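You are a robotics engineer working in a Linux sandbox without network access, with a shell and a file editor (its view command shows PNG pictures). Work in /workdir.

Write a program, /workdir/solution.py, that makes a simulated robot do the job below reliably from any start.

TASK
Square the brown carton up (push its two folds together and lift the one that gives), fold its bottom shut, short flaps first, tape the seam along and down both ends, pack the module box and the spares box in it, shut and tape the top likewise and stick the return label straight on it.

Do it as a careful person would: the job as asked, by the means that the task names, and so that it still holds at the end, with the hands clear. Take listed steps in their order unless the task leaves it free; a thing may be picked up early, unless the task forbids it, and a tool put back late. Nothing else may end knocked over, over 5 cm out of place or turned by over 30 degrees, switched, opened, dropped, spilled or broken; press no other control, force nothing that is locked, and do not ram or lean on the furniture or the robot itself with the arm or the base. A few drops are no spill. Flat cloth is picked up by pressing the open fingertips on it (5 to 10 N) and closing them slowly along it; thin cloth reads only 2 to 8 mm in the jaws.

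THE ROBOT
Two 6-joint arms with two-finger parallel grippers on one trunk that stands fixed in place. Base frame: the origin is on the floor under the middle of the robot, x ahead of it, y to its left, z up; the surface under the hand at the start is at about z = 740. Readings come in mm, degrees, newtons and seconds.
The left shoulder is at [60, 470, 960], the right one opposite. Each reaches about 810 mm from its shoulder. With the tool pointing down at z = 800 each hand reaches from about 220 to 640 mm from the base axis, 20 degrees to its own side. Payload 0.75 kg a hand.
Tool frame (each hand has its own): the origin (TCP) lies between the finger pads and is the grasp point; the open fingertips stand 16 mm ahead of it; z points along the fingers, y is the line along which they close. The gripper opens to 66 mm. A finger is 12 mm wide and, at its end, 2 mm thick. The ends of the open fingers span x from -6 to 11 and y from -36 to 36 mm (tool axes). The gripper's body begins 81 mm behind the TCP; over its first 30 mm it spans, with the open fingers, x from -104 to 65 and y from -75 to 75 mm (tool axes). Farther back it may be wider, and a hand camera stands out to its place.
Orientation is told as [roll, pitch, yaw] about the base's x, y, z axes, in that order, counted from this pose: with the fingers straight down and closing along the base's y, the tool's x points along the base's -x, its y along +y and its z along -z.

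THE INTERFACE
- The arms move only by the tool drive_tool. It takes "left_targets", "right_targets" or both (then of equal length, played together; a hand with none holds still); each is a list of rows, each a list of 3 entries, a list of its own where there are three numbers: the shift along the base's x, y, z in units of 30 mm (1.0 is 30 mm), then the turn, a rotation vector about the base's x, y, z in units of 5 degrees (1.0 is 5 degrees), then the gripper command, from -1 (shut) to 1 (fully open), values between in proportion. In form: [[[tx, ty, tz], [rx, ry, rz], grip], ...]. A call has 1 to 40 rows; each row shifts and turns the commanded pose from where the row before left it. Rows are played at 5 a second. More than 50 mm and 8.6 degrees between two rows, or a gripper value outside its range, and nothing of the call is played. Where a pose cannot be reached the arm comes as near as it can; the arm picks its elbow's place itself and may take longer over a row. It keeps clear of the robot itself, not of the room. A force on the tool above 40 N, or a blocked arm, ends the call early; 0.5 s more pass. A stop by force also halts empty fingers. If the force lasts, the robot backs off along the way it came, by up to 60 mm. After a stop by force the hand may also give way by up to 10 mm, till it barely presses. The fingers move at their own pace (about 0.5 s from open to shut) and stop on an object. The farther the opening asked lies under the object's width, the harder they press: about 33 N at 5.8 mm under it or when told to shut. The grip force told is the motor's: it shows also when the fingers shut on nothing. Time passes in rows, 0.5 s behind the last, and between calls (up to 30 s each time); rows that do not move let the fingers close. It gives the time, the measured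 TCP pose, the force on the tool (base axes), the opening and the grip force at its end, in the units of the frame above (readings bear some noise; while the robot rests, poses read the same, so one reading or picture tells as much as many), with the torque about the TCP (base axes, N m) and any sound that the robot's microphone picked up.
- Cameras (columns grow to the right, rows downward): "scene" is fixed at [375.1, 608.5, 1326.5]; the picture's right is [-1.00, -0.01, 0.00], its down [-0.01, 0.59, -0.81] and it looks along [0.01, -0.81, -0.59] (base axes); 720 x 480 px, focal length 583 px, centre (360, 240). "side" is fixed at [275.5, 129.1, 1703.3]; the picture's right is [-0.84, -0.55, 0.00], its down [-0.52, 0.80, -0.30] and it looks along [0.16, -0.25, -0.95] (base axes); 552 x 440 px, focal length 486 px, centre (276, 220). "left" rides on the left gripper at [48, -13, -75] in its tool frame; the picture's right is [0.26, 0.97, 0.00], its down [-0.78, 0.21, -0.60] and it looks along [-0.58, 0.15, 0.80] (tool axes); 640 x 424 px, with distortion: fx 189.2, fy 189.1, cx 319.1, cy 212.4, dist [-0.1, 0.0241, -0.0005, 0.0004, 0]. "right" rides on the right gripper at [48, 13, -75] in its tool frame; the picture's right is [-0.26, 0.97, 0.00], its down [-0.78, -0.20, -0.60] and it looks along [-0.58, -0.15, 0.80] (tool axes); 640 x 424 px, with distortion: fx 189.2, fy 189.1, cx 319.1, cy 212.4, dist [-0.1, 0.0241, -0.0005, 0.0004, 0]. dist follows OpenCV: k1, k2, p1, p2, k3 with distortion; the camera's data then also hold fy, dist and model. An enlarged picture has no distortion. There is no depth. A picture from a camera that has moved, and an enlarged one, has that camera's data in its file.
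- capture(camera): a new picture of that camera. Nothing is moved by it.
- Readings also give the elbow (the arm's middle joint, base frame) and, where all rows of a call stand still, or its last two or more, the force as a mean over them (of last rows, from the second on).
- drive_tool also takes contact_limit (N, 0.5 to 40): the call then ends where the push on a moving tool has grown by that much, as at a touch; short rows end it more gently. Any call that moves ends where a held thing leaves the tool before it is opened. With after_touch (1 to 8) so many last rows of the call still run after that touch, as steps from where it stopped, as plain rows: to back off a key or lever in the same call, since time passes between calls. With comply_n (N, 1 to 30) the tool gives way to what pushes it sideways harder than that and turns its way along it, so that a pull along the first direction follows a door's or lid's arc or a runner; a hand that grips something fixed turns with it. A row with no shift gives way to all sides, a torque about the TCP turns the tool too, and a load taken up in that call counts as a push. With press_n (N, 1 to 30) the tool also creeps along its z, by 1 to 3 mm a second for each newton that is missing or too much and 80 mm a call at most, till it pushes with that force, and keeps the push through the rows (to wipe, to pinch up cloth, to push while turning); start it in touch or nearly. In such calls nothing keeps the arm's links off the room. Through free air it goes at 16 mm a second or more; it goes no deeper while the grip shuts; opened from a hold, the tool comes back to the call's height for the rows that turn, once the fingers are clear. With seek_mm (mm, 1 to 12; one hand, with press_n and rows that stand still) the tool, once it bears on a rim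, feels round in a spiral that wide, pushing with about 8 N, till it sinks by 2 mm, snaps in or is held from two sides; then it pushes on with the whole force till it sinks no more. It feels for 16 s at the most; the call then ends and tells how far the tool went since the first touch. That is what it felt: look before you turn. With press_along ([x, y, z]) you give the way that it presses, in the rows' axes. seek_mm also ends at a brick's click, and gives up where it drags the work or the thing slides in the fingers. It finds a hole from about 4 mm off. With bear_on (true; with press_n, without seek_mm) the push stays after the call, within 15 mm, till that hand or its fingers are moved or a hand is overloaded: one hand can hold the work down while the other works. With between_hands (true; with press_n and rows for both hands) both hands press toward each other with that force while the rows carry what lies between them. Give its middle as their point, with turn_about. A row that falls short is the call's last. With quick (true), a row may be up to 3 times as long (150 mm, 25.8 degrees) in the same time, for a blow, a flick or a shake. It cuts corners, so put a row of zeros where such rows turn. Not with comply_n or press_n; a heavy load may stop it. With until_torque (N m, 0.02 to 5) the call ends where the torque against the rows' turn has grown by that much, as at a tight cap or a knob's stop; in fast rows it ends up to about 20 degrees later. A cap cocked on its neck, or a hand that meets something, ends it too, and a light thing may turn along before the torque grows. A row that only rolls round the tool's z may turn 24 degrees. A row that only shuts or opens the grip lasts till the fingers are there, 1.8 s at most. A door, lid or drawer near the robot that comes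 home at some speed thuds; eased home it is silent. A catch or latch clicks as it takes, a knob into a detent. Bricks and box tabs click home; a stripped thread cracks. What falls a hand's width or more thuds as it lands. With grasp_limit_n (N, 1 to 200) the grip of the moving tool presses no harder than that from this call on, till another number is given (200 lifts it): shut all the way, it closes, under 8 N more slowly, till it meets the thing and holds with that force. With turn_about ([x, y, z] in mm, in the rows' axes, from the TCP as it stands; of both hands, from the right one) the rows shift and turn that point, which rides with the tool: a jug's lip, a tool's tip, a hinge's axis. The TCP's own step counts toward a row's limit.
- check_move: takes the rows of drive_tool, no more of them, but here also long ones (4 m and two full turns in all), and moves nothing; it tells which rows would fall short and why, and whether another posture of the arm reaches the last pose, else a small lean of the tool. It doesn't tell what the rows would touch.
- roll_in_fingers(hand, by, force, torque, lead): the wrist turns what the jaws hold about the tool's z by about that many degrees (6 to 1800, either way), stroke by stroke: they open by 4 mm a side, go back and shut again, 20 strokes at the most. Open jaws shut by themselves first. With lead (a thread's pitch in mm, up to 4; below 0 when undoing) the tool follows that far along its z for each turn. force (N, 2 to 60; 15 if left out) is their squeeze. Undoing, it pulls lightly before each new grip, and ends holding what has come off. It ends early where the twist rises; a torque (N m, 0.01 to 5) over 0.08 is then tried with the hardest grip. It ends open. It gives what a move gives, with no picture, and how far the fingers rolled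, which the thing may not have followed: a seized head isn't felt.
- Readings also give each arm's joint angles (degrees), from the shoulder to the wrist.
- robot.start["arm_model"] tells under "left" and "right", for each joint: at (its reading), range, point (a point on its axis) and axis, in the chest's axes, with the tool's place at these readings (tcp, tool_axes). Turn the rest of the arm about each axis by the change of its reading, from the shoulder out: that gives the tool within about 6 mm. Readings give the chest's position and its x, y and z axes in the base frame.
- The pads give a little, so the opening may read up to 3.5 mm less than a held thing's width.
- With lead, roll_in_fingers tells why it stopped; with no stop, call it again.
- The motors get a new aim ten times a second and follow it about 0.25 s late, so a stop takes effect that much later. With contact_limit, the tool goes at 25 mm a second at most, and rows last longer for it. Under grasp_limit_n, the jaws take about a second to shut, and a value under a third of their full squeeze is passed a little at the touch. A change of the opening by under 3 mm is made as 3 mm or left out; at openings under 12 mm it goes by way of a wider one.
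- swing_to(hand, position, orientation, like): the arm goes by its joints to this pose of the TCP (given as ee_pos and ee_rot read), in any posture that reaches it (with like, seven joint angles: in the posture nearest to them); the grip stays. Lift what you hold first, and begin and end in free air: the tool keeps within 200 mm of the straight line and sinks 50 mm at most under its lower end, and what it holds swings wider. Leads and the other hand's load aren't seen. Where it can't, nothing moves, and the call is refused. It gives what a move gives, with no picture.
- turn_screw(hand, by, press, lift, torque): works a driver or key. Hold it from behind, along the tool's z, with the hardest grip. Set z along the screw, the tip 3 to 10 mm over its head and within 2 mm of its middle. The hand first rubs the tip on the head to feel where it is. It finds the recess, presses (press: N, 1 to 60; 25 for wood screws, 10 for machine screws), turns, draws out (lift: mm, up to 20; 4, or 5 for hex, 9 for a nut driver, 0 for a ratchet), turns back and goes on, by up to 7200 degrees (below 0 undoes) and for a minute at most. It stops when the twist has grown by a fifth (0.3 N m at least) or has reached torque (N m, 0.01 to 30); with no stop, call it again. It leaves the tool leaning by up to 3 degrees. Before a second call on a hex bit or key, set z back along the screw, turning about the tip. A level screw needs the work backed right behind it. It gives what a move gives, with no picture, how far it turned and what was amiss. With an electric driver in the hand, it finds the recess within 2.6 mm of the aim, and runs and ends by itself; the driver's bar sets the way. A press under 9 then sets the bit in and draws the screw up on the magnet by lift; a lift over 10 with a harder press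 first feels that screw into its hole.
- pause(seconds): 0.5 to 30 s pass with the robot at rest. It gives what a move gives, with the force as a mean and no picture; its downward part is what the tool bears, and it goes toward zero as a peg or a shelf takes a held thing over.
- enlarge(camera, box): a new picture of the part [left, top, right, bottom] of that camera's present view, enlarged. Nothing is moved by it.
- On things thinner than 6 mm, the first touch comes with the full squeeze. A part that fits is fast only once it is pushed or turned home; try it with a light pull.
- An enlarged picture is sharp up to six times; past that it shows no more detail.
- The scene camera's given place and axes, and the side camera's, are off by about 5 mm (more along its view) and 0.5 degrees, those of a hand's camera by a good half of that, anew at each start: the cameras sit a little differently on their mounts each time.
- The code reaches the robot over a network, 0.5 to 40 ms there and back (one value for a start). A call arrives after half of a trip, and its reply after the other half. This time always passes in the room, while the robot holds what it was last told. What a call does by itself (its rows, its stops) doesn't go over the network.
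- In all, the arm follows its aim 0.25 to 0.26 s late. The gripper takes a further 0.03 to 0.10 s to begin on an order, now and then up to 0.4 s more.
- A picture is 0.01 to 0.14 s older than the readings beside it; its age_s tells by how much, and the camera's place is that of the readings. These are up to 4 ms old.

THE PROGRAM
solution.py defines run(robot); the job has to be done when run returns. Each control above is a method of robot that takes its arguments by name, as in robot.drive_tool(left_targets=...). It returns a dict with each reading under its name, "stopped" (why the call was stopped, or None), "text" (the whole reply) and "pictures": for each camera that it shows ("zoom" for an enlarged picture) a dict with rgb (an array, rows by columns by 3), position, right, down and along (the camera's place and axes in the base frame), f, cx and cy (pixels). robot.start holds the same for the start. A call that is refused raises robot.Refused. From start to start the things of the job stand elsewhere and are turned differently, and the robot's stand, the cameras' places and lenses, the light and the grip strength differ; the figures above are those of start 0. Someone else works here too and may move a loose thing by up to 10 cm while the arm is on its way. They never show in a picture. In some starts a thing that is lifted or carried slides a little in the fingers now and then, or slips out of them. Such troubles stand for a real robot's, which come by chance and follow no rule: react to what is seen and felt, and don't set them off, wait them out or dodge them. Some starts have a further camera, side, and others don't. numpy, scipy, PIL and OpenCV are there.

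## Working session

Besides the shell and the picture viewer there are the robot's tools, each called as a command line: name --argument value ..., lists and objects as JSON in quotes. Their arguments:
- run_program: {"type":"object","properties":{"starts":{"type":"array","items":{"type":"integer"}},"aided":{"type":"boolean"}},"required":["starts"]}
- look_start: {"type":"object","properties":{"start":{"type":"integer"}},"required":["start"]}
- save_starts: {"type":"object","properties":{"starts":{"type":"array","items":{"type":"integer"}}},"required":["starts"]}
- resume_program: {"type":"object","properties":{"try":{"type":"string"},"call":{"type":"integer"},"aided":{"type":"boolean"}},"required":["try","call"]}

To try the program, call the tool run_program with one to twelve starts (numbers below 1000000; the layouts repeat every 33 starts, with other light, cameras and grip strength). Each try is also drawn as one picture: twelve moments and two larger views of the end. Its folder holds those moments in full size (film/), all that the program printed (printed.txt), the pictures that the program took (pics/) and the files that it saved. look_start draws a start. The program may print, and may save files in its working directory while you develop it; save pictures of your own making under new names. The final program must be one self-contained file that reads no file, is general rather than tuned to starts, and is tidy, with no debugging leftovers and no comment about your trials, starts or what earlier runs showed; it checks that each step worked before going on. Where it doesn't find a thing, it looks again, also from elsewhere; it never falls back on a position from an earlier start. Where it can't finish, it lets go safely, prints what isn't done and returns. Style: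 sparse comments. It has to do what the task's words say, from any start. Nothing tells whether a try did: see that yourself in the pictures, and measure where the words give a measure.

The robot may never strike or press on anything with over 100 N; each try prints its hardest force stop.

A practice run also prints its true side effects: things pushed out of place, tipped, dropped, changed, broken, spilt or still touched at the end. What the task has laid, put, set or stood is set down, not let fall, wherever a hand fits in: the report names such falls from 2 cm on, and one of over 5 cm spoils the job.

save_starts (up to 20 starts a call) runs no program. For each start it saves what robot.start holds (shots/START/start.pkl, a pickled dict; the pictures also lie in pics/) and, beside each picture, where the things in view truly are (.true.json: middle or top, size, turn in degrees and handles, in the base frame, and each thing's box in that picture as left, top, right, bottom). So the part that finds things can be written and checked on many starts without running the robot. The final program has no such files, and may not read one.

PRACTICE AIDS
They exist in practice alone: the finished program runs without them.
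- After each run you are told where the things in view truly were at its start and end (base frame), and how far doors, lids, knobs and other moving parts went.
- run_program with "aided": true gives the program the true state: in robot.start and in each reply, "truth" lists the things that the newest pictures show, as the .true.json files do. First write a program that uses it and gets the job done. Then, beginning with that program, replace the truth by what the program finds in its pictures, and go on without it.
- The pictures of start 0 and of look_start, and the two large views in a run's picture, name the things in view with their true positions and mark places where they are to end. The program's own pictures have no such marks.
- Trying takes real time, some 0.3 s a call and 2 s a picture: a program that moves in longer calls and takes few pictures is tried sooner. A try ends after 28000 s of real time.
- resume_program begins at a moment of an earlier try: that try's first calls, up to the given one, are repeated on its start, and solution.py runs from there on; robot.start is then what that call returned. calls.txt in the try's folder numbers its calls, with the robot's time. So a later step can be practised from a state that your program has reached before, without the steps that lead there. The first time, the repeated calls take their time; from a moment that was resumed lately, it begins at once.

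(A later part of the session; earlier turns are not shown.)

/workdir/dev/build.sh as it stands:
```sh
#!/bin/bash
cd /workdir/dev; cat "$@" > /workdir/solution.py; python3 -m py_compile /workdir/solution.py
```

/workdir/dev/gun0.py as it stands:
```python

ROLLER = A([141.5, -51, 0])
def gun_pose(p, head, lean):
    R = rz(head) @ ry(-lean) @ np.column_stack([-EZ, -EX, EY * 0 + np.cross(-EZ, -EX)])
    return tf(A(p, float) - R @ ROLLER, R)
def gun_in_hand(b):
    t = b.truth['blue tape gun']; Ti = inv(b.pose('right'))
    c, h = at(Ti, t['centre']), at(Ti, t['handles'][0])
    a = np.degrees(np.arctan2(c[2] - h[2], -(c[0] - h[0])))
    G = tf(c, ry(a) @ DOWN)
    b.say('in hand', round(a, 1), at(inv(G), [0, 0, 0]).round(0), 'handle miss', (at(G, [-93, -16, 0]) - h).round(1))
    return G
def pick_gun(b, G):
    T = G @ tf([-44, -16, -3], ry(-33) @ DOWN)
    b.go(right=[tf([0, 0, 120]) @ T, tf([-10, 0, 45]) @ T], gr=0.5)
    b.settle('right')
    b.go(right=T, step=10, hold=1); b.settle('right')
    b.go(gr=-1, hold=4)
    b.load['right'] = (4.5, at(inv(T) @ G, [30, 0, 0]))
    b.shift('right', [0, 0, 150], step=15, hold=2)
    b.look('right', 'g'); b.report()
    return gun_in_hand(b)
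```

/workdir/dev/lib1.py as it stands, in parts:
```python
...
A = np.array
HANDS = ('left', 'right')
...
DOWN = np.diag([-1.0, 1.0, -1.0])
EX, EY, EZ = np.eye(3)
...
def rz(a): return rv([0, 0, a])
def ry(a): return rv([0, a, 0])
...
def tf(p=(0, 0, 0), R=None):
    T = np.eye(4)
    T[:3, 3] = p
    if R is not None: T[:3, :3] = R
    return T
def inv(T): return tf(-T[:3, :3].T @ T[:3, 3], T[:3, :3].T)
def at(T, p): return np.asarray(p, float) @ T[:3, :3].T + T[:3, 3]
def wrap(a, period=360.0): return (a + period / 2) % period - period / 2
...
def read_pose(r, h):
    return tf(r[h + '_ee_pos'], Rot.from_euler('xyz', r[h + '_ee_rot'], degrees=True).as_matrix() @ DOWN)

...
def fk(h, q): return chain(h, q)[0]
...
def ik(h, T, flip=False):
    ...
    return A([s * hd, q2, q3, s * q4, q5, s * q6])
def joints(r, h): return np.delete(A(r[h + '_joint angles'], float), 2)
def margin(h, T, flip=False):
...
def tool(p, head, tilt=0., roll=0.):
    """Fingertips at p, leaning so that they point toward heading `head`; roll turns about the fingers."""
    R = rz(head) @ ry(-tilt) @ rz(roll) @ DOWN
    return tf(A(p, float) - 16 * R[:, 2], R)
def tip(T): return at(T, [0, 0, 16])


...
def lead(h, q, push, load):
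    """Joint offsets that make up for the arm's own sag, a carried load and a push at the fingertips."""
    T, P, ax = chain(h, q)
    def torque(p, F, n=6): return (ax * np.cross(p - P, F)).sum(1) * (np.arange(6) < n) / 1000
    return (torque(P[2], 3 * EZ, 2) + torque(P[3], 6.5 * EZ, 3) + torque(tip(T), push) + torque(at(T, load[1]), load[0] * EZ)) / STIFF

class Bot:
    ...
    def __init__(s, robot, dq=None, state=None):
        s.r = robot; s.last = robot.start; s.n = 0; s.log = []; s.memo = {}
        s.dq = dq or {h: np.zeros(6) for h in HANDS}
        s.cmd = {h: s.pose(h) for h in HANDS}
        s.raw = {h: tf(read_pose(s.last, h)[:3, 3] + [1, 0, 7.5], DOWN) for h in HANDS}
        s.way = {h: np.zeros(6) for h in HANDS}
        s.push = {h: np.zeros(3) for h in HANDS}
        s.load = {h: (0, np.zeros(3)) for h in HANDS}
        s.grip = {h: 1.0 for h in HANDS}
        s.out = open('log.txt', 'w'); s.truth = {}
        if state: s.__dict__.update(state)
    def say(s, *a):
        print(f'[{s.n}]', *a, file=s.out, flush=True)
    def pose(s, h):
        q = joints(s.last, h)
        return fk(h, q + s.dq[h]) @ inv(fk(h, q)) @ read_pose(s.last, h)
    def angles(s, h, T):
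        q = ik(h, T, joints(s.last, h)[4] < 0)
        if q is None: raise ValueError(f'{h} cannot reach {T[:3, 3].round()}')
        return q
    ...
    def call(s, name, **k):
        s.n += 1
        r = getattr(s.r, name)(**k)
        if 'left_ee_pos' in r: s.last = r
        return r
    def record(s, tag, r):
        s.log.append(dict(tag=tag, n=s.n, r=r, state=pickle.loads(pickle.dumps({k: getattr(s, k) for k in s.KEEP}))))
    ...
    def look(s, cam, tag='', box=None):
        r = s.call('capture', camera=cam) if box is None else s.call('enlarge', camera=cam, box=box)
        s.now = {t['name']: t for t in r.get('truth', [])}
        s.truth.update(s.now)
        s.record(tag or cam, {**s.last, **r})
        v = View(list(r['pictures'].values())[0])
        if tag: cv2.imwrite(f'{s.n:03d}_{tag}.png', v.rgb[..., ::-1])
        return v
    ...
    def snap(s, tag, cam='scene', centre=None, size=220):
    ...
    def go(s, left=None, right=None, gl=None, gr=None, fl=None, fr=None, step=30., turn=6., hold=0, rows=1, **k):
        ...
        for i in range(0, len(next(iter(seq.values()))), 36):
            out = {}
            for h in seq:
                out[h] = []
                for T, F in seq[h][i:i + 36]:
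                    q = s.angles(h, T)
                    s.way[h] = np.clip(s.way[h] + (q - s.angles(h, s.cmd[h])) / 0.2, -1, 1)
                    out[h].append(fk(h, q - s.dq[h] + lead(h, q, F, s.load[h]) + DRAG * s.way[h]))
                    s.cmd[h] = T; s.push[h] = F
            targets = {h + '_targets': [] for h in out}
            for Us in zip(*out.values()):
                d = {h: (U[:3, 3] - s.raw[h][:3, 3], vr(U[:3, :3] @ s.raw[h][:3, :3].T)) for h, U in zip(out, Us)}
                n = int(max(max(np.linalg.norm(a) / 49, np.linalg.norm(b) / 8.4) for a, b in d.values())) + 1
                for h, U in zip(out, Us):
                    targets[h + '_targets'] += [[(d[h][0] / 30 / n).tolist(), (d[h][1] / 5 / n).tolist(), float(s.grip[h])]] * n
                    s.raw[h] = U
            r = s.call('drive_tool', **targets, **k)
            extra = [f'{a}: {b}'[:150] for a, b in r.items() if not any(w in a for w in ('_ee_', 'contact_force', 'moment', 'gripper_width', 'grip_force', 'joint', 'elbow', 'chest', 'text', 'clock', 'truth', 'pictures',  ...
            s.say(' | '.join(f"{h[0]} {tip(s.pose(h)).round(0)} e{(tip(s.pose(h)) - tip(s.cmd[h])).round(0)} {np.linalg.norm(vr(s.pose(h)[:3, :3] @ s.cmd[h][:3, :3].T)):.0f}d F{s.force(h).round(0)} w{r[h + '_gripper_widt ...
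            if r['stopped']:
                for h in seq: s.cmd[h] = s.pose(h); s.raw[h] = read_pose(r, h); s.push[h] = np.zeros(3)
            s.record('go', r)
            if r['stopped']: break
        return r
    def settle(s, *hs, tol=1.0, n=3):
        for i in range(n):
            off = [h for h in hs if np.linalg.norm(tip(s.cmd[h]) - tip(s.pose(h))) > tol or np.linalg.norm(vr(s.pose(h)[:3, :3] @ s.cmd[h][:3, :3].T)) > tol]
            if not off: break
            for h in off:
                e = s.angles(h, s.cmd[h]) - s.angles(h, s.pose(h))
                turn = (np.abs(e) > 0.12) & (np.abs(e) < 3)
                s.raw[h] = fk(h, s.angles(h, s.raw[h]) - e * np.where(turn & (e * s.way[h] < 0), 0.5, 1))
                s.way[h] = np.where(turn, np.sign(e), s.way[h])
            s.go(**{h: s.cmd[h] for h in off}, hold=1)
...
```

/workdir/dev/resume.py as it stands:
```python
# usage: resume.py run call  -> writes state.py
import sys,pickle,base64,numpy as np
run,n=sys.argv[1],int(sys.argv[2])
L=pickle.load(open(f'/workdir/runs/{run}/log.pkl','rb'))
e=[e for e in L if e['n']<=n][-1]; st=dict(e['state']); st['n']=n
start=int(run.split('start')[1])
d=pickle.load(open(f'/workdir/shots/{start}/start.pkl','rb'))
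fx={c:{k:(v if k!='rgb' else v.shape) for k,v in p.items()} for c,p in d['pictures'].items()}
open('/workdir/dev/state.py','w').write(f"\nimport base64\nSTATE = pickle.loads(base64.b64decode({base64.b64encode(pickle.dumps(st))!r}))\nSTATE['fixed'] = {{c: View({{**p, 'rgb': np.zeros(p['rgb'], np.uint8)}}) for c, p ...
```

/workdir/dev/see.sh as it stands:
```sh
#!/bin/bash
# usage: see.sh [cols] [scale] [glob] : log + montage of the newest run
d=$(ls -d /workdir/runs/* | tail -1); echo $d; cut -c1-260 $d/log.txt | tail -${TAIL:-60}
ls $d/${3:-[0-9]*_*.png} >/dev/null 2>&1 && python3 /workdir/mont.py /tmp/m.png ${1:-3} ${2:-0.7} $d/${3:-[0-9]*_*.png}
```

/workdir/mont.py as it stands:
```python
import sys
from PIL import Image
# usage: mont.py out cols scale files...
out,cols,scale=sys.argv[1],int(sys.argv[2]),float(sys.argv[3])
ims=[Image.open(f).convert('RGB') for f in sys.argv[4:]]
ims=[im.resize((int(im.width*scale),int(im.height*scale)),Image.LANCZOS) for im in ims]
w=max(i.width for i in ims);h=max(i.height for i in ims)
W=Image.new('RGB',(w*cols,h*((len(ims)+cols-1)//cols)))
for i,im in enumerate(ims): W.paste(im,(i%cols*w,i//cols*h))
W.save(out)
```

View /workdir/start0/pics/000_scene.png

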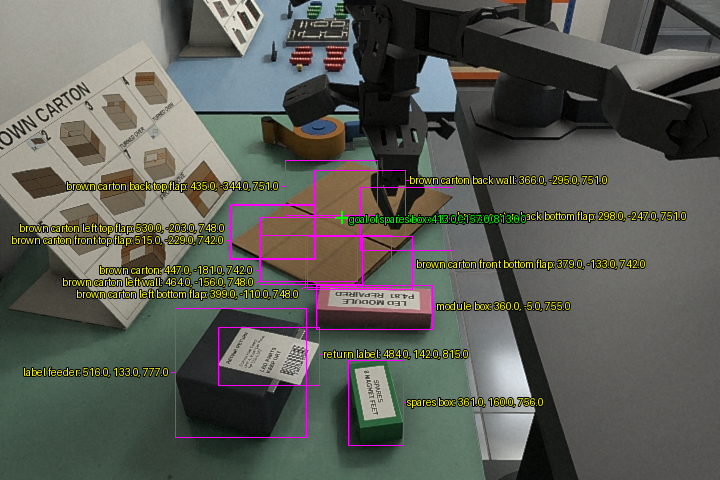

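```bash
cd /workdir/dev; cat > /tmp/a.py <<'E'
exec(open('/workdir/dev/lib1.py').read()); exec(open('/workdir/dev/gun0.py').read())
a=37; H=tf([0,0,0],ry(a)@DOWN); H=tf(-H[:3,:3]@A([-43,-17,-4]),H[:3,:3])
for head,p in ((90,[360,-300,765]),(60,[360,-300,765]),(45,[400,-250,840]),(30,[400,-250,840]),(0,[400,-250,840]),(-90,[360,-300,765]),(-120,[360,-300,765]),(120,[400,-250,840]),(180,[400,-250,840])):
    print(head,p)
    for lean in (-60,-45,-20,0,20,45,60):
        T=gun_pose(p,head,lean)@inv(H); q=ik('right',T)
        print('  ',lean,T[:3,3].round(),T[:3,2].round(2),None if q is None else q.round(), None if q is None else ik('right',T,True)[3:].round())
E
python3 /tmp/a.py; cat ../runs/024_start28/log.txt | tail -12
```

```text
90 [360, -300, 765]
   -60 [ 364. -157.  887.] [ 0.8  -0.52 -0.3 ] [  71.   38.   98.  -68.   87. -108.] [112. -87.  72.]
   -45 [ 364. -194.  920.] [ 0.8  -0.43 -0.43] [ 68.  23. 111. -67.  77. -99.] [113. -77.  81.]
   -20 [ 364. -269.  950.] [ 0.8  -0.21 -0.57] [ 59.  -1. 132. -71.  57. -84.] [109. -57.  96.]
   0 [ 364. -334.  950.] [ 0.8 -0.  -0.6] [ 43. -17. 147. -82.  34. -71.] [ 98. -34. 109.]
   20 [ 364. -395.  927.] [ 0.8   0.21 -0.57] [ 13. -22. 159. 175.  13.  28.] [  -5.  -13. -152.]
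   45 [ 364. -455.  871.] [ 0.8   0.43 -0.43] [-26.   7. 161. 121.  58.  63.] [ -59.  -58. -117.]
   60 [ 364. -477.  828.] [ 0.8   0.52 -0.3 ] [-38.  31. 154. 111.  74.  61.] [ -69.  -74. -119.]
60 [360, -300, 765]
   -60 [ 435. -178.  887.] [ 0.43 -0.85 -0.3 ] [  58.   54.   63.  -59.  107. -118.] [ 121. -107.   62.]
   -45 [ 417. -210.  920.] [ 0.48 -0.77 -0.43] [  58.   38.   83.  -55.   97. -102.] [125. -97.  78.]
   -20 [ 379. -275.  950.] [ 0.59 -0.58 -0.57] [ 57.  13. 113. -56.  79. -79.] [124. -79. 101.]
   0 [ 346. -331.  950.] [ 0.69 -0.4  -0.6 ] [ 56.  -5. 135. -62.  64. -58.] [118. -64. 122.]
   20 [ 316. -384.  927.] [ 0.79 -0.22 -0.57] [ 53. -18. 157. -79.  52. -28.] [101. -52. 152.]
   45 [ 286. -436.  871.] [ 0.9  -0.03 -0.43] [  42.    3.  180. -137.   67.   54.] [  43.  -67. -126.]
   60 [ 275. -455.  828.] [ 0.95  0.05 -0.3 ] [  10.   71.  177. -169.  140.   76.] [  11. -140. -104.]
45 [400, -250, 840]
   -60 [ 504. -152.  962.] [ 0.2  -0.93 -0.3 ] None None
   -45 [ 478. -178.  995.] [ 0.26 -0.87 -0.43] [  52.   62.   21.  -64.  124. -132.] [ 116. -124.   48.]
   -20 [ 425. -231. 1025.] [ 0.42 -0.71 -0.57] [ 54.  25.  78. -51. 101. -90.] [ 129. -101.   90.]
   0 [ 379. -277. 1024.] [ 0.56 -0.56 -0.6 ] [ 56.   6. 105. -52.  86. -67.] [128. -86. 113.]
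   20 [ 336. -320. 1002.] [ 0.71 -0.42 -0.57] [ 60.  -9. 130. -59.  74. -39.] [121. -74. 141.]
   45 [ 294. -362.  946.] [ 0.87 -0.26 -0.43] [ 69. -14. 156. -76.  68.   9.] [ 104.  -68. -171.]
   60 [ 278. -378.  903.] [ 0.93 -0.2  -0.3 ] [ 77.   3. 166. -88.  73.  53.] [  92.  -73. -127.]
30 [400, -250, 840]
   -60 [ 526. -182.  962.] [-0.05 -0.95 -0.3 ] None None
   -45 [ 494. -200.  995.] [ 0.03 -0.9  -0.43] None None
   -20 [ 429. -238. 1025.] [ 0.22 -0.79 -0.57] [ 50.  32.  66. -47. 113. -86.] [ 133. -113.   94.]
   0 [ 373. -270. 1024.] [ 0.4  -0.69 -0.6 ] [ 55.  13.  95. -47.  98. -60.] [133. -98. 120.]
   20 [ 320. -301. 1002.] [ 0.58 -0.59 -0.57] [ 63.  -0. 119. -51.  88. -31.] [129. -88. 149.]
   45 [ 268. -331.  946.] [ 0.77 -0.48 -0.43] [ 77.  -2. 142. -60.  82.  14.] [ 120.  -82. -166.]
   60 [ 249. -342.  903.] [ 0.85 -0.43 -0.3 ] [ 85.  10. 150. -64.  81.  46.] [ 116.  -81. -134.]
0 [400, -250, 840]
   -60 [ 543. -254.  962.] [-0.52 -0.8  -0.3 ] None None
   -45 [ 506. -254.  995.] [-0.43 -0.8  -0.43] None None
   -20 [ 431. -254. 1025.] [-0.21 -0.8  -0.57] [ 42.  46.  41. -40. 136. -76.] [ 140. -136.  104.]
   0 [ 366. -254. 1024.] [ 0.  -0.8 -0.6] [ 51.  27.  74. -36. 120. -46.] [ 144. -120.  134.]
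   20 [ 305. -254. 1002.] [ 0.21 -0.8  -0.57] [ 62.  18.  94. -37. 110. -18.] [ 143. -110.  162.]
   45 [ 245. -254.  946.] [ 0.43 -0.8  -0.43] [ 75.  20. 110. -39. 104.  19.] [ 141. -104. -161.]
   60 [ 223. -254.  903.] [ 0.52 -0.8  -0.3 ] [ 81.  28. 114. -41. 102.  40.] [ 139. -102. -140.]
-90 [360, -300, 765]
   -60 [ 356. -443.  887.] [-0.8   0.52 -0.3 ] [-10.  41.  92.  25. 116. -46.] [-155. -116.  134.]
   -45 [ 356. -406.  920.] [-0.8   0.43 -0.43] [ -3.  33.  93.  25. 115. -29.] [-155. -115.  151.]
   -20 [ 356. -331.  950.] [-0.8   0.21 -0.57] [ 12.  29.  87.  24. 115.   2.] [-156. -115. -178.]
   0 [ 356. -266.  950.] [-0.8 -0.  -0.6] [ 24.  34.  76.  22. 118.  26.] [-158. -118. -154.]
   20 [ 356. -205.  927.] [-0.8  -0.21 -0.57] [ 34.  47.  59.  20. 127.  48.] [-160. -127. -132.]
   45 [ 356. -145.  871.] [-0.8  -0.43 -0.43] None None
   60 [ 356. -123.  828.] [-0.8  -0.52 -0.3 ] None None
-120 [360, -300, 765]
   -60 [ 285. -422.  887.] [-0.43  0.85 -0.3 ] [-21.  25. 124.  40.  96. -45.] [-140.  -96.  135.]
   -45 [ 303. -390.  920.] [-0.48  0.77 -0.43] [-12.  17. 121.  41.  96. -23.] [-139.  -96.  157.]
   -20 [ 341. -325.  950.] [-0.59  0.58 -0.57] [  4.  18. 105.  39.  98.  15.] [-141.  -98. -165.]
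   0 [ 374. -269.  950.] [-0.69  0.4  -0.6 ] [ 15.  28.  86.  36. 105.  42.] [-144. -105. -138.]
   20 [ 404. -216.  927.] [-0.79  0.22 -0.57] [ 23.  46.  61.  35. 117.  66.] [-145. -117. -114.]
   45 [ 434. -164.  871.] [-0.9   0.03 -0.43] None None
   60 [ 445. -145.  828.] [-0.95 -0.05 -0.3 ] None None
120 [400, -250, 840]
   -60 [ 332. -124.  962.] [ 0.95 -0.05 -0.3 ] [  77.   17.  116.  -83.   71. -114.] [ 97. -71.  66.]
   -45 [ 350. -156.  995.] [ 0.9   0.03 -0.43] [  70.    4.  121.  -80.   59. -113.] [100. -59.  67.]
   -20 [ 388. -221. 1025.] [ 0.79  0.22 -0.57] [  50.  -12.  128.  -65.   31. -122.] [115. -31.  58.]
   0 [ 420. -277. 1024.] [ 0.69  0.4  -0.6 ] [ 27. -16. 130.  11.  14. 168.] [-169.  -14.  -12.]
   20 [ 451. -330. 1002.] [ 0.59  0.58 -0.57] [  5.  -9. 129.  72.  33. 111.] [-108.  -33.  -69.]
   45 [ 481. -382.  946.] [ 0.48  0.77 -0.43] [-11.  11. 123.  85.  58. 103.] [-95. -58. -77.]
   60 [ 492. -401.  903.] [ 0.43  0.85 -0.3 ] [-16.  25. 118.  88.  70. 103.] [-92. -70. -77.]
180 [400, -250, 840]
   -60 [ 257. -246.  962.] [ 0.52  0.8  -0.3 ] [ 35. -25. 167. 144.  38. -43.] [-36. -38. 137.]
   -45 [ 294. -246.  995.] [ 0.43  0.8  -0.43] [ 23. -27. 153.  97.  35.  12.] [ -83.  -35. -168.]
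   -20 [ 369. -246. 1025.] [ 0.21  0.8  -0.57] [ 14. -11. 126.  65.  54.  58.] [-115.  -54. -122.]
   0 [ 434. -246. 1024.] [ 0.   0.8 -0.6] [ 10.   7. 103.  57.  70.  79.] [-123.  -70. -101.]
   20 [ 495. -246. 1002.] [-0.21  0.8  -0.57] [ 8. 28. 78. 55. 86. 97.] [-125.  -86.  -83.]
   45 [ 555. -246.  946.] [-0.43  0.8  -0.43] [  6.  58.  40.  61. 106. 125.] [-119. -106.  -55.]
   60 [ 577. -246.  903.] [-0.52  0.8  -0.3 ] None None
[11] r [ 480 -586 900] e[ 1 -3 -3] 1d F[ 2 -1 -12] w22.0
[12] TRUE C[ 359 -160  742] y-90 t0 blue tape gun[ 516 -566  914] y6.0 t5 rt=-0
[12] in hand 36.9 [-46. -17.  -4.] handle miss [-0.4  1.8  0.3]
[12] [  30.73946834  -32.92930849  143.78255729  -52.34269034   31.10658028 -112.39896032] 34.21744270621588
[12] [-35.83070695   1.67842117 157.02756757 106.23112762  54.42919077  69.47363703] 20.972432433762833
[12] [ 58.24543391  -1.9025443  133.67021588 -80.82734603  39.32408319 -53.42293161] 44.3297841181236
[13] l [ 394 -106 951] e[-1 -1 1] 1d F[-8 10 -1] w66.0 | r [ 430 -493 982] e[ 1 -1 1] 0d F[ 9 -2 -4] w22.0
[14] l [ 394 -106 951] e[-1 -1 1] 1d F[-8 7 0] w66.0 | r [ 377 -396 1000] e[ 0 -1 1] 1d F[10 2 -3] w22.0
[15] TRUE bb=0 blue tape gun[ 360 -407  964] y89.0 t90 bt=0 fb=0 ft=0 lb=0 lt=0 lw=2 rb=-0 rt=-0 rw=2
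[15] in hand 36.8 [-43. -18.  -4.] handle miss [-0.3  1.3  0.2]
[16] TRUE bb=0 blue tape gun[ 360 -407  964] y90.0 t90 bt=0 fb=0 ft=0 lb=0 lt=0 lw=2 rb=-0 rt=-0 rw=2
[16] in hand 36.8 [-43. -18.  -4.] handle miss [-0.3  1.3  0.2]
```

```bash
cd /workdir/dev; cat > t_g2.py <<'E'

def main(b):
    b.look('left'); H = gun_in_hand(b)
    Tg = lambda y, z, lean: gun_pose([360, y, z], 90, lean) @ inv(H)
    def see(y):
        b.snap('g', 'side', centre=[360, y, 770], size=110); H = gun_in_hand(b); b.say('roller', at(b.pose('right') @ H, ROLLER).round(1), [n for n in b.now if 'carton' not in n])
    b.go(left=[tool([360, -80, 900], -70, 20, 0), tool([360, -80, 770], -70, 20, 0)], gl=1)
    b.go(left=tool([360, -80, 748], -70, 20, 0), fl=[0, 0, -10], step=5)
    b.go(right=Tg(-370, 790, -20)); b.settle('right')
    b.go(right=Tg(-370, 764, -20), step=5); see(-350)
    b.go(fr=[0, 0, -14], rows=4, hold=2); see(-350)
    b.go(right=Tg(-340, 764, -20), step=5); see(-330)
    b.go(right=Tg(-280, 764, -20), step=10); see(-300)
    b.go(right=Tg(-250, 795, -20), fr=[0, 0, 0], step=10); see(-300)
E
python3 resume.py 024_start28 16; ./build.sh lib1.py state.py gun0.py t_g2.py
```

```text
(no output)
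```

resume_program --try "024_start28" --call 16 --aided true

```text
start 28: the program ran to its end; ended at 47 s after 16 calls; force stops 0; side effects: rc carton left is still touched; rc gun is still touched; picture: runs/026_start28/film.png
truly, at the start (base frame, mm): brown carton middle [359.0, -160.0, 742.0], turned -90.0 degrees; module box middle [288.0, 29.0, 755.0], turned 1.0 degrees; brown carton inside top [317.0, -160.0, 813.0], turned -90.0 degrees; spares box middle [296.0, 159.0, 756.0], turned -97.0 degrees; return label middle [446.0, 105.0, 815.0], turned -68.0 degrees; label feeder middle [477.0, 117.0, 777.0], turned -68.0 degrees; brown carton back wall middle [358.0, -300.0, 751.0], turned to 178.0 degrees (shut 90.0, open 0.0); brown carton left wall middle [359.0, -130.0, 748.0], turned to 2.0 degrees (shut 90.0, open 0.0); brown carton back bottom flap middle [274.0, -300.0, 751.0], turned to 0.0 degrees (shut 90.0, open 0.0); brown carton back top flap middle [442.0, -301.0, 751.0], turned to 0.0 degrees (shut 90.0, open 0.0); brown carton right wall middle [358.0, -330.0, 744.0], turned to 2.0 degrees (shut 90.0, open 0.0); brown carton front bottom flap middle [275.0, -160.0, 742.0], turned to 0.0 degrees (shut 90.0, open 0.0); brown carton left bottom flap middle [279.0, -130.0, 748.0], turned to 0.0 degrees (shut 90.0, open 0.0); power socket middle [325.0, 310.0, 749.0], turned 3.0 degrees; guide pin middle [390.0, 310.0, 753.0], turned -87.0 degrees; brown carton front top flap middle [443.0, -161.0, 742.0], turned to 0.0 degrees (shut 90.0, open 0.0)
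truly, at the end (base frame, mm): brown carton middle [360.0, -163.0, 742.0], turned -90.0 degrees; module box middle [288.0, 29.0, 755.0], turned 1.0 degrees; brown carton inside top [318.0, -163.0, 813.0], turned -90.0 degrees; spares box middle [296.0, 159.0, 756.0], turned -97.0 degrees; return label middle [446.0, 105.0, 815.0], turned -68.0 degrees; brown carton left wall middle [360.0, -133.0, 748.0], turned to 2.1 degrees (shut 90.0, open 0.0); blue tape gun middle [360.0, -251.0, 944.0], turned -85.0 degrees; brown carton left bottom flap middle [280.0, -132.0, 748.0], turned to 0.0 degrees (shut 90.0, open 0.0); brown carton left top flap middle [440.0, -133.0, 748.0], turned to 0.0 degrees (shut 90.0, open 0.0); brown carton front bottom flap middle [276.0, -162.0, 742.0], turned to 0.1 degrees (shut 90.0, open 0.0); brown carton front top flap middle [444.0, -164.0, 742.0], turned to 0.0 degrees (shut 90.0, open 0.0); label feeder middle [477.0, 117.0, 777.0], turned -68.0 degrees; brown carton back wall middle [359.0, -303.0, 751.0], turned to 178.0 degrees (shut 90.0, open 0.0); brown carton back bottom flap middle [275.0, -302.0, 751.0], turned to 0.0 degrees (shut 90.0, open 0.0); brown carton back top flap middle [443.0, -304.0, 751.0], turned to 0.0 degrees (shut 90.0, open 0.0); brown carton right wall middle [359.0, -333.0, 744.0], turned to 2.0 degrees (shut 90.0, open 0.0)
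truly, parts that move: brown carton back wall turns from 90 (shut) to 0 (open) degrees: 178 at the start, 178 to 178 on the way, 178 at the end; brown carton left wall turns from 90 (shut) to 0 (open) degrees: 2 at the start, 2 to 2.1 on the way, 2.1 at the end; brown carton back bottom flap turns from 90 (shut) to 0 (open) degrees: 0 at the start, 0 to 0 on the way, 0 at the end; brown carton back top flap turns from 90 (shut) to 0 (open) degrees: 0 at the start, 0 to 0 on the way, 0 at the end; brown carton right wall turns from 90 (shut) to 0 (open) degrees: 2 at the start, 2 to 2 on the way, 2 at the end; brown carton front bottom flap turns from 90 (shut) to 0 (open) degrees: 0 at the start, 0 to 0.1 on the way, 0.1 at the end; brown carton left bottom flap turns from 90 (shut) to 0 (open) degrees: 0 at the start, 0 to 0 on the way, 0 at the end; brown carton front top flap turns from 90 (shut) to 0 (open) degrees: 0 at the start, 0 to 0 on the way, 0 at the end
```

```bash
cd /workdir/dev; ./see.sh 3 0.8
```

```text
/workdir/runs/026_start28
[17] in hand 36.8 [-43. -18.  -4.] handle miss [-0.3  1.2  0.3]
[18] l [359 -80 771] e[-1 -0 1] 1d F[ 0 -1 3] w66.0
[19] l [356 -77 748] e[-4 3 0] 1d F[-4 11 19] w66.0
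[20] r [ 376 -343 968] e[-1 -2 2] 1d F[-4 -5 -3] w22.0
[21] r [ 378 -341 967] e[1 0 1] 0d F[-4 -3 -2] w22.0
[22] r [ 377 -341 966] e[-0 1 0] 0d F[-5 -5 -6] w22.0
[23] r [ 377 -341 941] e[0 0 1] 1d F[-0 1 2] w22.0
[24] TRUE bb=0 blue tape gun[ 360 -370  915] y-87.0 t91 bt=0 fb=0 ft=0 lb=0 lt=0 lw=2 rb=-0 rt=-0 rw=2
[24] in hand 36.8 [-43. -18.  -5.] handle miss [ 0.1  2.1 -0. ]
[24] roller [ 361.1 -370.9  764.6] ['module box', 'spares box', 'return label', 'blue tape gun']
[25] r [ 377 -339 939] e[-1 2 -0] 2d F[ 3 2 14] w22.0
[26] TRUE bb=0 blue tape gun[ 360 -369  914] y-88.0 t90 bt=0 fb=0 ft=0 lb=0 lt=0 lw=2 rb=-0 rt=-0 rw=2
[26] in hand 37.4 [-44. -18.  -5.] handle miss [-0.8  2.2  0.6]
[26] roller [ 360.8 -372.7  763.6] ['module box', 'spares box', 'return label', 'blue tape gun']
[27] r [ 376 -315 932] e[-2 -3 -7] 4d F[-2 -6 9] w23.0
[28] TRUE bb=0 blue tape gun[ 359 -347  912] y-88.0 t90 bt=0 fb=0 ft=0 lb=0 lt=0 lw=2 rb=-0 rt=-0 rw=2
[28] in hand 38.1 [-41. -21.  -5.] handle miss [ 0.7 10.6 -0.5]
[28] roller [ 357.8 -356.5  761.9] ['module box', 'spares box', 'return label', 'blue tape gun']
[29] r [ 374 -255 931] e[-3 -4 -8] 4d F[-2 -7 7] w23.5
[30] TRUE C[ 360 -163  742] y-90 t0 bb=0 blue tape gun[ 357 -288  912] y-90.0 t89 bt=0 fb=0 ft=0 lb=0 lt=0 lw=2 rt=-0 rw=2
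[30] in hand 37.8 [-41. -22.  -5.] handle miss [ 1.6 11.7 -1.2]
[30] roller [ 354.5 -296.4  761.8] ['module box', 'spares box', 'return label', 'blue tape gun']
[31] r [ 377 -223 969] e[-0 -1 -2] 0d F[-2 -6 -6] w22.0
[32] TRUE C[ 360 -163  742] y-90 t0 bb=0 blue tape gun[ 360 -251  944] y-85.0 t92 bt=0 fb=0 ft=0 lb=0 lt=0 lw=2 rw=2
[32] in hand 38.7 [-43. -18.  -5.] handle miss [-0.5  4.2  0.4]
[32] roller [ 364.4 -251.5  793.7] ['module box', 'spares box', 'return label', 'blue tape gun', 'label feeder']
```

View /tmp/m.png

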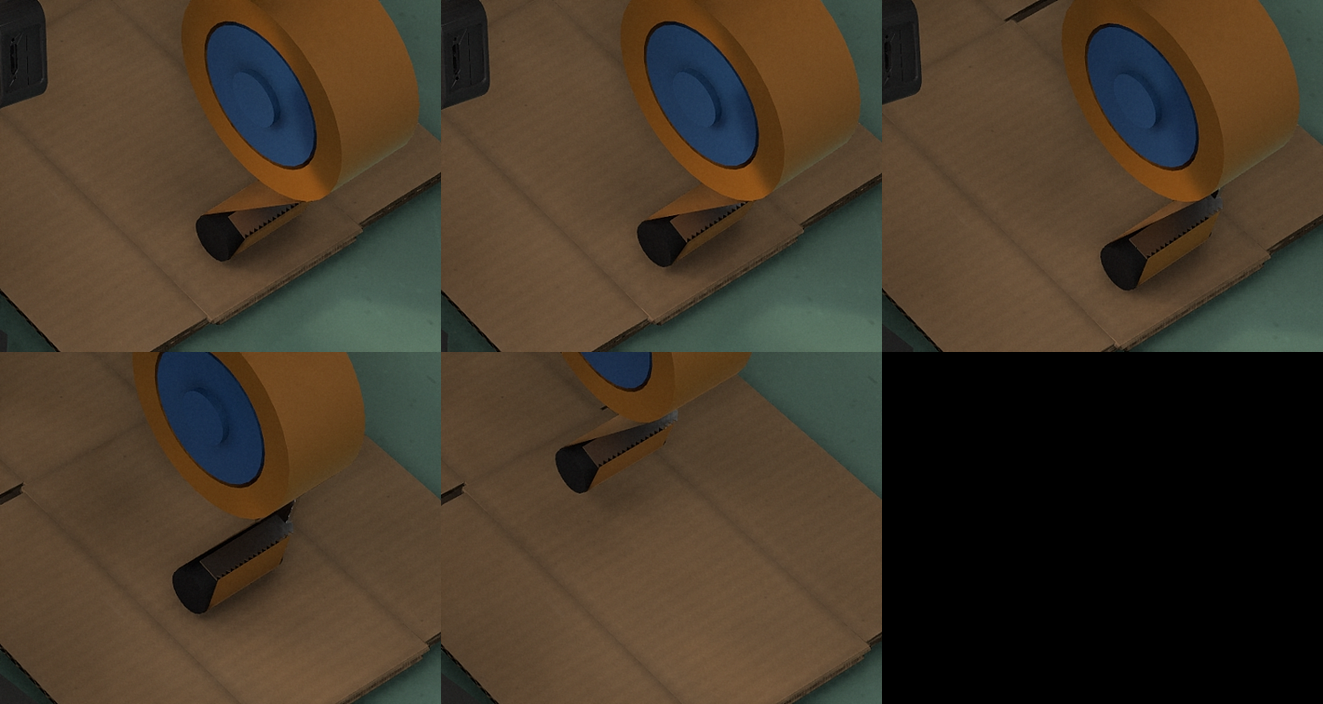

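```bash
cd /workdir/dev; cat > /tmp/a.py <<'E'
exec(open('/workdir/dev/lib1.py').read()); exec(open('/workdir/dev/gun0.py').read())
a=37; H=tf([0,0,0],ry(a)@DOWN); H=tf(-H[:3,:3]@A([-43,-17,-4]),H[:3,:3])
for head,p in ((90,[440,-300,765]),(120,[400,-320,765]),(135,[400,-320,765]),(150,[400,-320,765]),(150,[320,-280,765])):
    print(head,p)
    for lean in (-45,-20,0,10,20,30,45,60):
        T=gun_pose(p,head,lean)@inv(H); q=ik('right',T)
        print('  ',lean,T[:3,3].round(),T[:3,2].round(2),None if q is None else q.round(), None if q is None else ik('right',T,True)[3:].round())
E
python3 /tmp/a.py; python3 - <<'E'
import pickle
L=pickle.load(open('/workdir/runs/024_start28/log.pkl','rb'))
print(L[-1]['r']['right_joint angles'])
E
```

```text
90 [440, -300, 765]
   -45 [ 444. -194.  920.] [ 0.8  -0.43 -0.43] [  58.   28.  101.  -72.   71. -105.] [108. -71.  75.]
   -20 [ 444. -269.  950.] [ 0.8  -0.21 -0.57] [ 47.   7. 122. -75.  49. -91.] [105. -49.  89.]
   0 [ 444. -334.  950.] [ 0.8 -0.  -0.6] [ 31.  -5. 135. -88.  24. -72.] [ 92. -24. 108.]
   10 [ 444. -366.  941.] [ 0.8   0.1  -0.59] [  20.   -7.  141. -121.   12.  -38.] [ 59. -12. 142.]
   20 [ 444. -395.  927.] [ 0.8   0.21 -0.57] [  9.  -6. 145. 161.  15.  40.] [ -19.  -15. -140.]
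   30 [ 444. -422.  908.] [ 0.8   0.3  -0.52] [ -3.  -1. 147. 136.  30.  63.] [ -44.  -30. -117.]
   45 [ 444. -455.  871.] [ 0.8   0.43 -0.43] [-17.  14. 146. 125.  52.  70.] [ -55.  -52. -110.]
   60 [ 444. -477.  828.] [ 0.8   0.52 -0.3 ] [-26.  31. 140. 118.  68.  73.] [ -62.  -68. -107.]
120 [400, -320, 765]
   -45 [ 350. -226.  920.] [ 0.9   0.03 -0.43] [ 65.   6. 139. -97.  55. -90.] [ 83. -55.  90.]
   -20 [ 388. -291.  950.] [ 0.79  0.22 -0.57] [  39.  -12.  145. -107.   20.  -83.] [ 73. -20.  97.]
   0 [ 420. -347.  950.] [ 0.69  0.4  -0.6 ] [ 11. -11. 142.  98.  15.  70.] [ -82.  -15. -110.]
   10 [ 436. -375.  941.] [ 0.64  0.49 -0.59] [ -1.  -6. 139.  90.  30.  77.] [ -90.  -30. -103.]
   20 [ 451. -400.  927.] [ 0.59  0.58 -0.57] [-10.   2. 134.  87.  42.  81.] [-93. -42. -99.]
   30 [ 464. -423.  908.] [ 0.54  0.66 -0.52] [-16.  11. 129.  85.  52.  84.] [-95. -52. -96.]
   45 [ 481. -452.  871.] [ 0.48  0.77 -0.43] [-23.  26. 120.  83.  64.  89.] [-97. -64. -91.]
   60 [ 492. -471.  828.] [ 0.43  0.85 -0.3 ] [-26.  40. 111.  82.  75.  96.] [-98. -75. -84.]
135 [400, -320, 765]
   -45 [ 328. -242.  920.] [ 0.87  0.26 -0.43] [  62.   -3.  152. -118.   46.  -81.] [ 62. -46.  99.]
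   -20 [ 381. -295.  950.] [ 0.71  0.42 -0.57] [ 27. -15. 148. 159.   8.  -6.] [-21.  -8. 174.]
   0 [ 427. -341.  950.] [ 0.56  0.56 -0.6 ] [  4.  -6. 137.  83.  32.  71.] [ -97.  -32. -109.]
   10 [ 449. -364.  941.] [ 0.49  0.64 -0.59] [ -4.   1. 130.  77.  44.  77.] [-103.  -44. -103.]
   20 [ 470. -384.  927.] [ 0.42  0.71 -0.57] [-10.  10. 123.  75.  53.  83.] [-105.  -53.  -97.]
   30 [ 489. -403.  908.] [ 0.35  0.78 -0.52] [-14.  19. 115.  73.  62.  89.] [-107.  -62.  -91.]
   45 [ 512. -426.  871.] [ 0.26  0.87 -0.43] [-18.  34. 104.  72.  72.  97.] [-108.  -72.  -83.]
   60 [ 528. -442.  828.] [ 0.2   0.93 -0.3 ] [-20.  48.  92.  72.  82. 106.] [-108.  -82.  -74.]
150 [400, -320, 765]
   -45 [ 310. -263.  920.] [ 0.77  0.48 -0.43] [  49.  -11.  162. -154.   37.  -65.] [ 26. -37. 115.]
   -20 [ 375. -301.  950.] [ 0.58  0.59 -0.57] [ 14. -14. 147.  98.  25.  38.] [ -82.  -25. -142.]
   0 [ 431. -334.  950.] [ 0.4   0.69 -0.6 ] [ -0.  -0. 129.  73.  47.  68.] [-107.  -47. -112.]
   10 [ 459. -349.  941.] [ 0.31  0.74 -0.59] [ -5.   9. 120.  68.  56.  76.] [-112.  -56. -104.]
   20 [ 484. -364.  927.] [ 0.22  0.79 -0.57] [ -8.  18. 111.  65.  64.  84.] [-115.  -64.  -96.]
   30 [ 507. -377.  908.] [ 0.14  0.84 -0.52] [-10.  27. 101.  64.  72.  91.] [-116.  -72.  -89.]
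   45 [ 536. -394.  871.] [ 0.03  0.9  -0.43] [-13.  42.  86.  64.  82. 103.] [-116.  -82.  -77.]
   60 [ 555. -405.  828.] [-0.05  0.95 -0.3 ] [-14.  57.  71.  66.  92. 114.] [-114.  -92.  -66.]
150 [320, -280, 765]
   -45 [ 230. -223.  920.] [ 0.77  0.48 -0.43] [  84.  -10.  161. -111.   50.  -82.] [ 69. -50.  98.]
   -20 [ 295. -261.  950.] [ 0.58  0.59 -0.57] [ 37. -26. 156. 127.   8.  23.] [ -53.   -8. -157.]
   0 [ 351. -294.  950.] [ 0.4   0.69 -0.6 ] [ 10. -14. 144.  79.  38.  69.] [-101.  -38. -111.]
   10 [ 379. -309.  941.] [ 0.31  0.74 -0.59] [  3.  -4. 137.  75.  49.  74.] [-105.  -49. -106.]
   20 [ 404. -324.  927.] [ 0.22  0.79 -0.57] [ -2.   6. 130.  72.  58.  79.] [-108.  -58. -101.]
   30 [ 427. -337.  908.] [ 0.14  0.84 -0.52] [ -6.  16. 122.  70.  65.  84.] [-110.  -65.  -96.]
   45 [ 456. -354.  871.] [ 0.03  0.9  -0.43] [ -9.  31. 110.  68.  75.  92.] [-112.  -75.  -88.]
   60 [ 475. -365.  828.] [-0.05  0.95 -0.3 ] [-11.  45.  98.  68.  84. 101.] [-112.  -84.  -79.]
[20.0, -35.2, 0.0, 147.3, -34.5, 17.2, -129.3]
```

```bash
cd /workdir/dev; python3 - <<'E'
s=open('lib1.py').read()
s=s.replace('''    def settle(s,''','''    def swing(s, h, T, flip=False):
        q = ik(h, T, flip)
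        U = fk(h, q - s.dq[h] + lead(h, q, np.zeros(3), s.load[h]))
        r = s.call('swing_to', hand=h, position=U[:3, 3].tolist(), orientation=Rot.from_matrix(U[:3, :3] @ DOWN).as_euler('xyz', degrees=True).tolist(), like=np.insert(q, 2, 0).tolist())
        s.cmd[h] = T; s.raw[h] = U; s.way[h] = np.zeros(6); s.push[h] = np.zeros(3)
        s.say('swing', h, (tip(s.pose(h)) - tip(T)).round(1), joints(r, h), r['stopped'])
        s.record('swing', r)
    def settle(s,''')
open('lib1.py','w').write(s)
E
cat > t_g2.py <<'E'

def main(b):
    b.look('left'); H = gun_in_hand(b)
    P = lambda s, z: A([440, -360, z]) + s * rz(150) @ EX
    Tg = lambda s, z, lean: gun_pose(P(s, z), 150, lean) @ inv(H)
    def see(s):
        b.snap('g', 'side', centre=P(s, 760), size=110); H = gun_in_hand(b); b.say('roller', at(b.pose('right') @ H, ROLLER).round(1), [n for n in b.now if 'carton' not in n])
    b.go(left=[tool([360, -80, 900], -70, 20, 0), tool([360, -80, 770], -70, 20, 0)], gl=1)
    b.go(left=tool([360, -80, 748], -70, 20, 0), fl=[0, 0, -10], step=5)
    b.swing('right', Tg(20, 850, 40))
    b.go(right=Tg(20, 790, 44)); b.settle('right')
    b.go(right=Tg(20, 765, 44), step=5); see(40)
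    b.go(fr=[0, 0, -8], rows=4, hold=2); see(40)
    b.go(right=Tg(30, 765, 25), step=5); see(40)
    b.go(right=Tg(60, 765, 10), step=10); see(40)
    b.go(right=Tg(120, 765, 10), step=10); see(80)
    b.go(right=Tg(140, 795, 10), fr=[0, 0, 0], step=10); see(80)
E
./build.sh lib1.py state.py gun0.py t_g2.py
```

```text
(no output)
```

resume_program --try "024_start28" --call 16 --aided true

```text
start 28: the program crashed; ended at 34 s after 4 calls; force stops 0; side effects: rc carton left is still touched; rc gun is still touched; picture: runs/027_start28/film.png
truly, at the start (base frame, mm): brown carton middle [359.0, -160.0, 742.0], turned -90.0 degrees; module box middle [288.0, 29.0, 755.0], turned 1.0 degrees; brown carton inside top [317.0, -160.0, 813.0], turned -90.0 degrees; spares box middle [296.0, 159.0, 756.0], turned -97.0 degrees; return label middle [446.0, 105.0, 815.0], turned -68.0 degrees; label feeder middle [477.0, 117.0, 777.0], turned -68.0 degrees; brown carton back wall middle [358.0, -300.0, 751.0], turned to 178.0 degrees (shut 90.0, open 0.0); brown carton left wall middle [359.0, -130.0, 748.0], turned to 2.0 degrees (shut 90.0, open 0.0); brown carton back bottom flap middle [274.0, -300.0, 751.0], turned to 0.0 degrees (shut 90.0, open 0.0); brown carton back top flap middle [442.0, -301.0, 751.0], turned to 0.0 degrees (shut 90.0, open 0.0); brown carton right wall middle [358.0, -330.0, 744.0], turned to 2.0 degrees (shut 90.0, open 0.0); brown carton front bottom flap middle [275.0, -160.0, 742.0], turned to 0.0 degrees (shut 90.0, open 0.0); brown carton left bottom flap middle [279.0, -130.0, 748.0], turned to 0.0 degrees (shut 90.0, open 0.0); power socket middle [325.0, 310.0, 749.0], turned 3.0 degrees;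 guide pin middle [390.0, 310.0, 753.0], turned -87.0 degrees; brown carton front top flap middle [443.0, -161.0, 742.0], turned to 0.0 degrees (shut 90.0, open 0.0)
truly, at the end (base frame, mm): module box middle [288.0, 29.0, 755.0], turned 1.0 degrees; brown carton inside top [317.0, -161.0, 813.0], turned -90.0 degrees; spares box middle [296.0, 159.0, 756.0], turned -97.0 degrees; return label middle [446.0, 105.0, 815.0], turned -68.0 degrees; brown carton left wall middle [360.0, -131.0, 748.0], turned to 2.1 degrees (shut 90.0, open 0.0); blue tape gun middle [359.0, -407.0, 963.0], turned 91.0 degrees; brown carton left bottom flap middle [280.0, -131.0, 748.0], turned to 0.0 degrees (shut 90.0, open 0.0); brown carton left top flap middle [440.0, -132.0, 748.0], turned to 0.0 degrees (shut 90.0, open 0.0); brown carton front bottom flap middle [276.0, -161.0, 742.0], turned to 0.1 degrees (shut 90.0, open 0.0); brown carton front top flap middle [443.0, -162.0, 742.0], turned to 0.0 degrees (shut 90.0, open 0.0); label feeder middle [477.0, 117.0, 777.0], turned -68.0 degrees; brown carton back wall middle [359.0, -301.0, 751.0], turned to 178.0 degrees (shut 90.0, open 0.0); brown carton back bottom flap middle [275.0, -301.0, 751.0], turned to 0.0 degrees (shut 90.0, open 0.0); brown carton back top flap middle [442.0, -302.0, 751.0], turned to 0.0 degrees (shut 90.0, open 0.0); brown carton right wall middle [358.0, -332.0, 744.0], turned to 2.0 degrees (shut 90.0, open 0.0); brown carton right bottom flap middle [278.0, -331.0, 744.0], turned to -0.0 degrees (shut 90.0, open 0.0)
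truly, parts that move: brown carton back wall turns from 90 (shut) to 0 (open) degrees: 178 at the start, 178 to 178 on the way, 178 at the end; brown carton left wall turns from 90 (shut) to 0 (open) degrees: 2 at the start, 2 to 2.1 on the way, 2.1 at the end; brown carton back bottom flap turns from 90 (shut) to 0 (open) degrees: 0 at the start, 0 to 0 on the way, 0 at the end; brown carton back top flap turns from 90 (shut) to 0 (open) degrees: 0 at the start, 0 to 0 on the way, 0 at the end; brown carton right wall turns from 90 (shut) to 0 (open) degrees: 2 at the start, 2 to 2 on the way, 2 at the end; brown carton front bottom flap turns from 90 (shut) to 0 (open) degrees: 0 at the start, 0 to 0.1 on the way, 0.1 at the end; brown carton left bottom flap turns from 90 (shut) to 0 (open) degrees: 0 at the start, 0 to 0 on the way, 0 at the end; brown carton front top flap turns from 90 (shut) to 0 (open) degrees: 0 at the start, 0 to 0 on the way, 0 at the end
Traceback (most recent call last):
  File "solution.py", line 241, in run
    try: main(b)
         ~~~~^^^
  File "solution.py", line 289, in main
    b.swing('right', Tg(20, 850, 40))
    ~~~~~~~^^^^^^^^^^^^^^^^^^^^^^^^^^
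  File "solution.py", line 220, in swing
    r = s.call('swing_to', hand=h, position=U[:3, 3].tolist(), orientation=Rot.from_matrix(U[:3, :3] @ DOWN).as_euler('xyz', degrees=True).tolist(), like=np.insert(q, 2, 0).tolist())
  File "solution.py", line 144, in call
    r = getattr(s.r, name)(**k)
Refused: it found no way there; nothing moved
```

```bash
cd /workdir/dev; ./see.sh 3 0.8
```

```text
/workdir/runs/027_start28
[17] in hand 36.8 [-43. -18.  -4.] handle miss [-0.3  1.2  0.3]
[18] l [359 -81 771] e[-1 -1 1] 1d F[ 0 -1 3] w66.0
[19] l [356 -77 748] e[-4 3 0] 1d F[-1 5 19] w66.0
```

View /tmp/m.png

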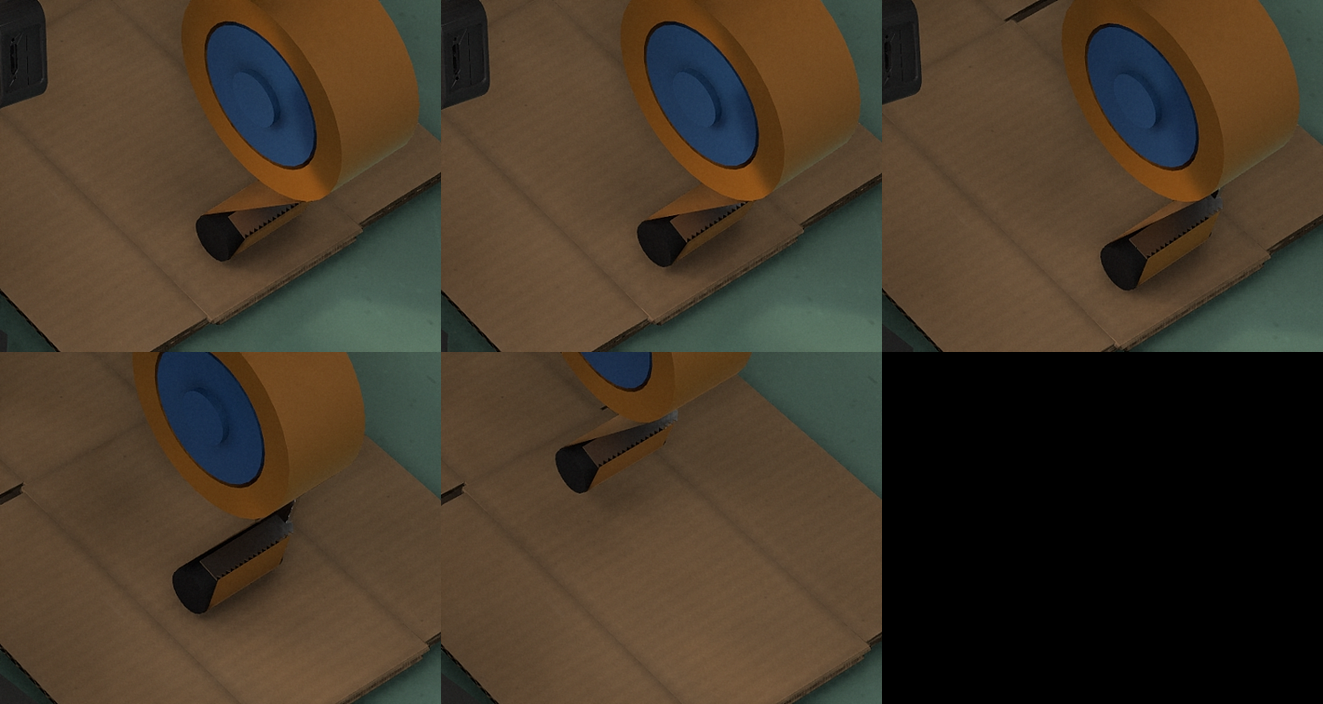

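```bash
cd /workdir/dev; python3 - <<'E'
s=open('lib1.py').read()
s=s.replace('''def joints(r, h)''','''def follow(h, T, q0):
    """The joint angles for T that lie nearest to q0."""
    q = ik(h, T)
    if q is None: return None
    both = [q, q * [1, 1, 1, 1, -1, 1] + [0, 0, 0, 180, 0, 180]]
    return min((q0 + wrap(c - q0) for c in both), key=lambda c: np.abs(c - q0).sum())
def joints(r, h)''')
s=s.replace('''        q = ik(h, T, joints(s.last, h)[4] < 0)
''','''        q = follow(h, T, s.q[h])
''')
s=s.replace("s.cmd[h] = T; s.push[h] = F","s.cmd[h] = T; s.push[h] = F; s.q[h] = q")
s=s.replace("        if state: s.__dict__.update(state)","        s.q = {h: joints(s.last, h) + s.dq[h] for h in HANDS}\n        if state: s.__dict__.update(state)")
s=s.replace("s.cmd[h] = s.pose(h); s.raw[h] = read_pose(r, h);","s.cmd[h] = s.pose(h); s.q[h] = joints(r, h) + s.dq[h]; s.raw[h] = read_pose(r, h);")
i=s.index("    def swing"); j=s.index("    def settle")
s=s[:i]+'''    def swing(s, h, T, flip=False, **k):
        q0, q1 = s.q[h], ik(h, T, flip)
        n = int(np.abs(q1 - q0).max() / 4) + 1
        r = s.go(**{h: [fk(h, q0 + (q1 - q0) * (i + 1) / n) for i in range(n)]}, **k)
        s.say('swing', q1.round(), joints(r, h))
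'''+s[j:]
open('lib1.py','w').write(s)
E
sed -i "s/b.swing('right', Tg(20, 850, 40))/b.swing('right', Tg(20, 850, 40), True)/" t_g2.py
./build.sh lib1.py state.py gun0.py t_g2.py
```

```text
(no output)
```

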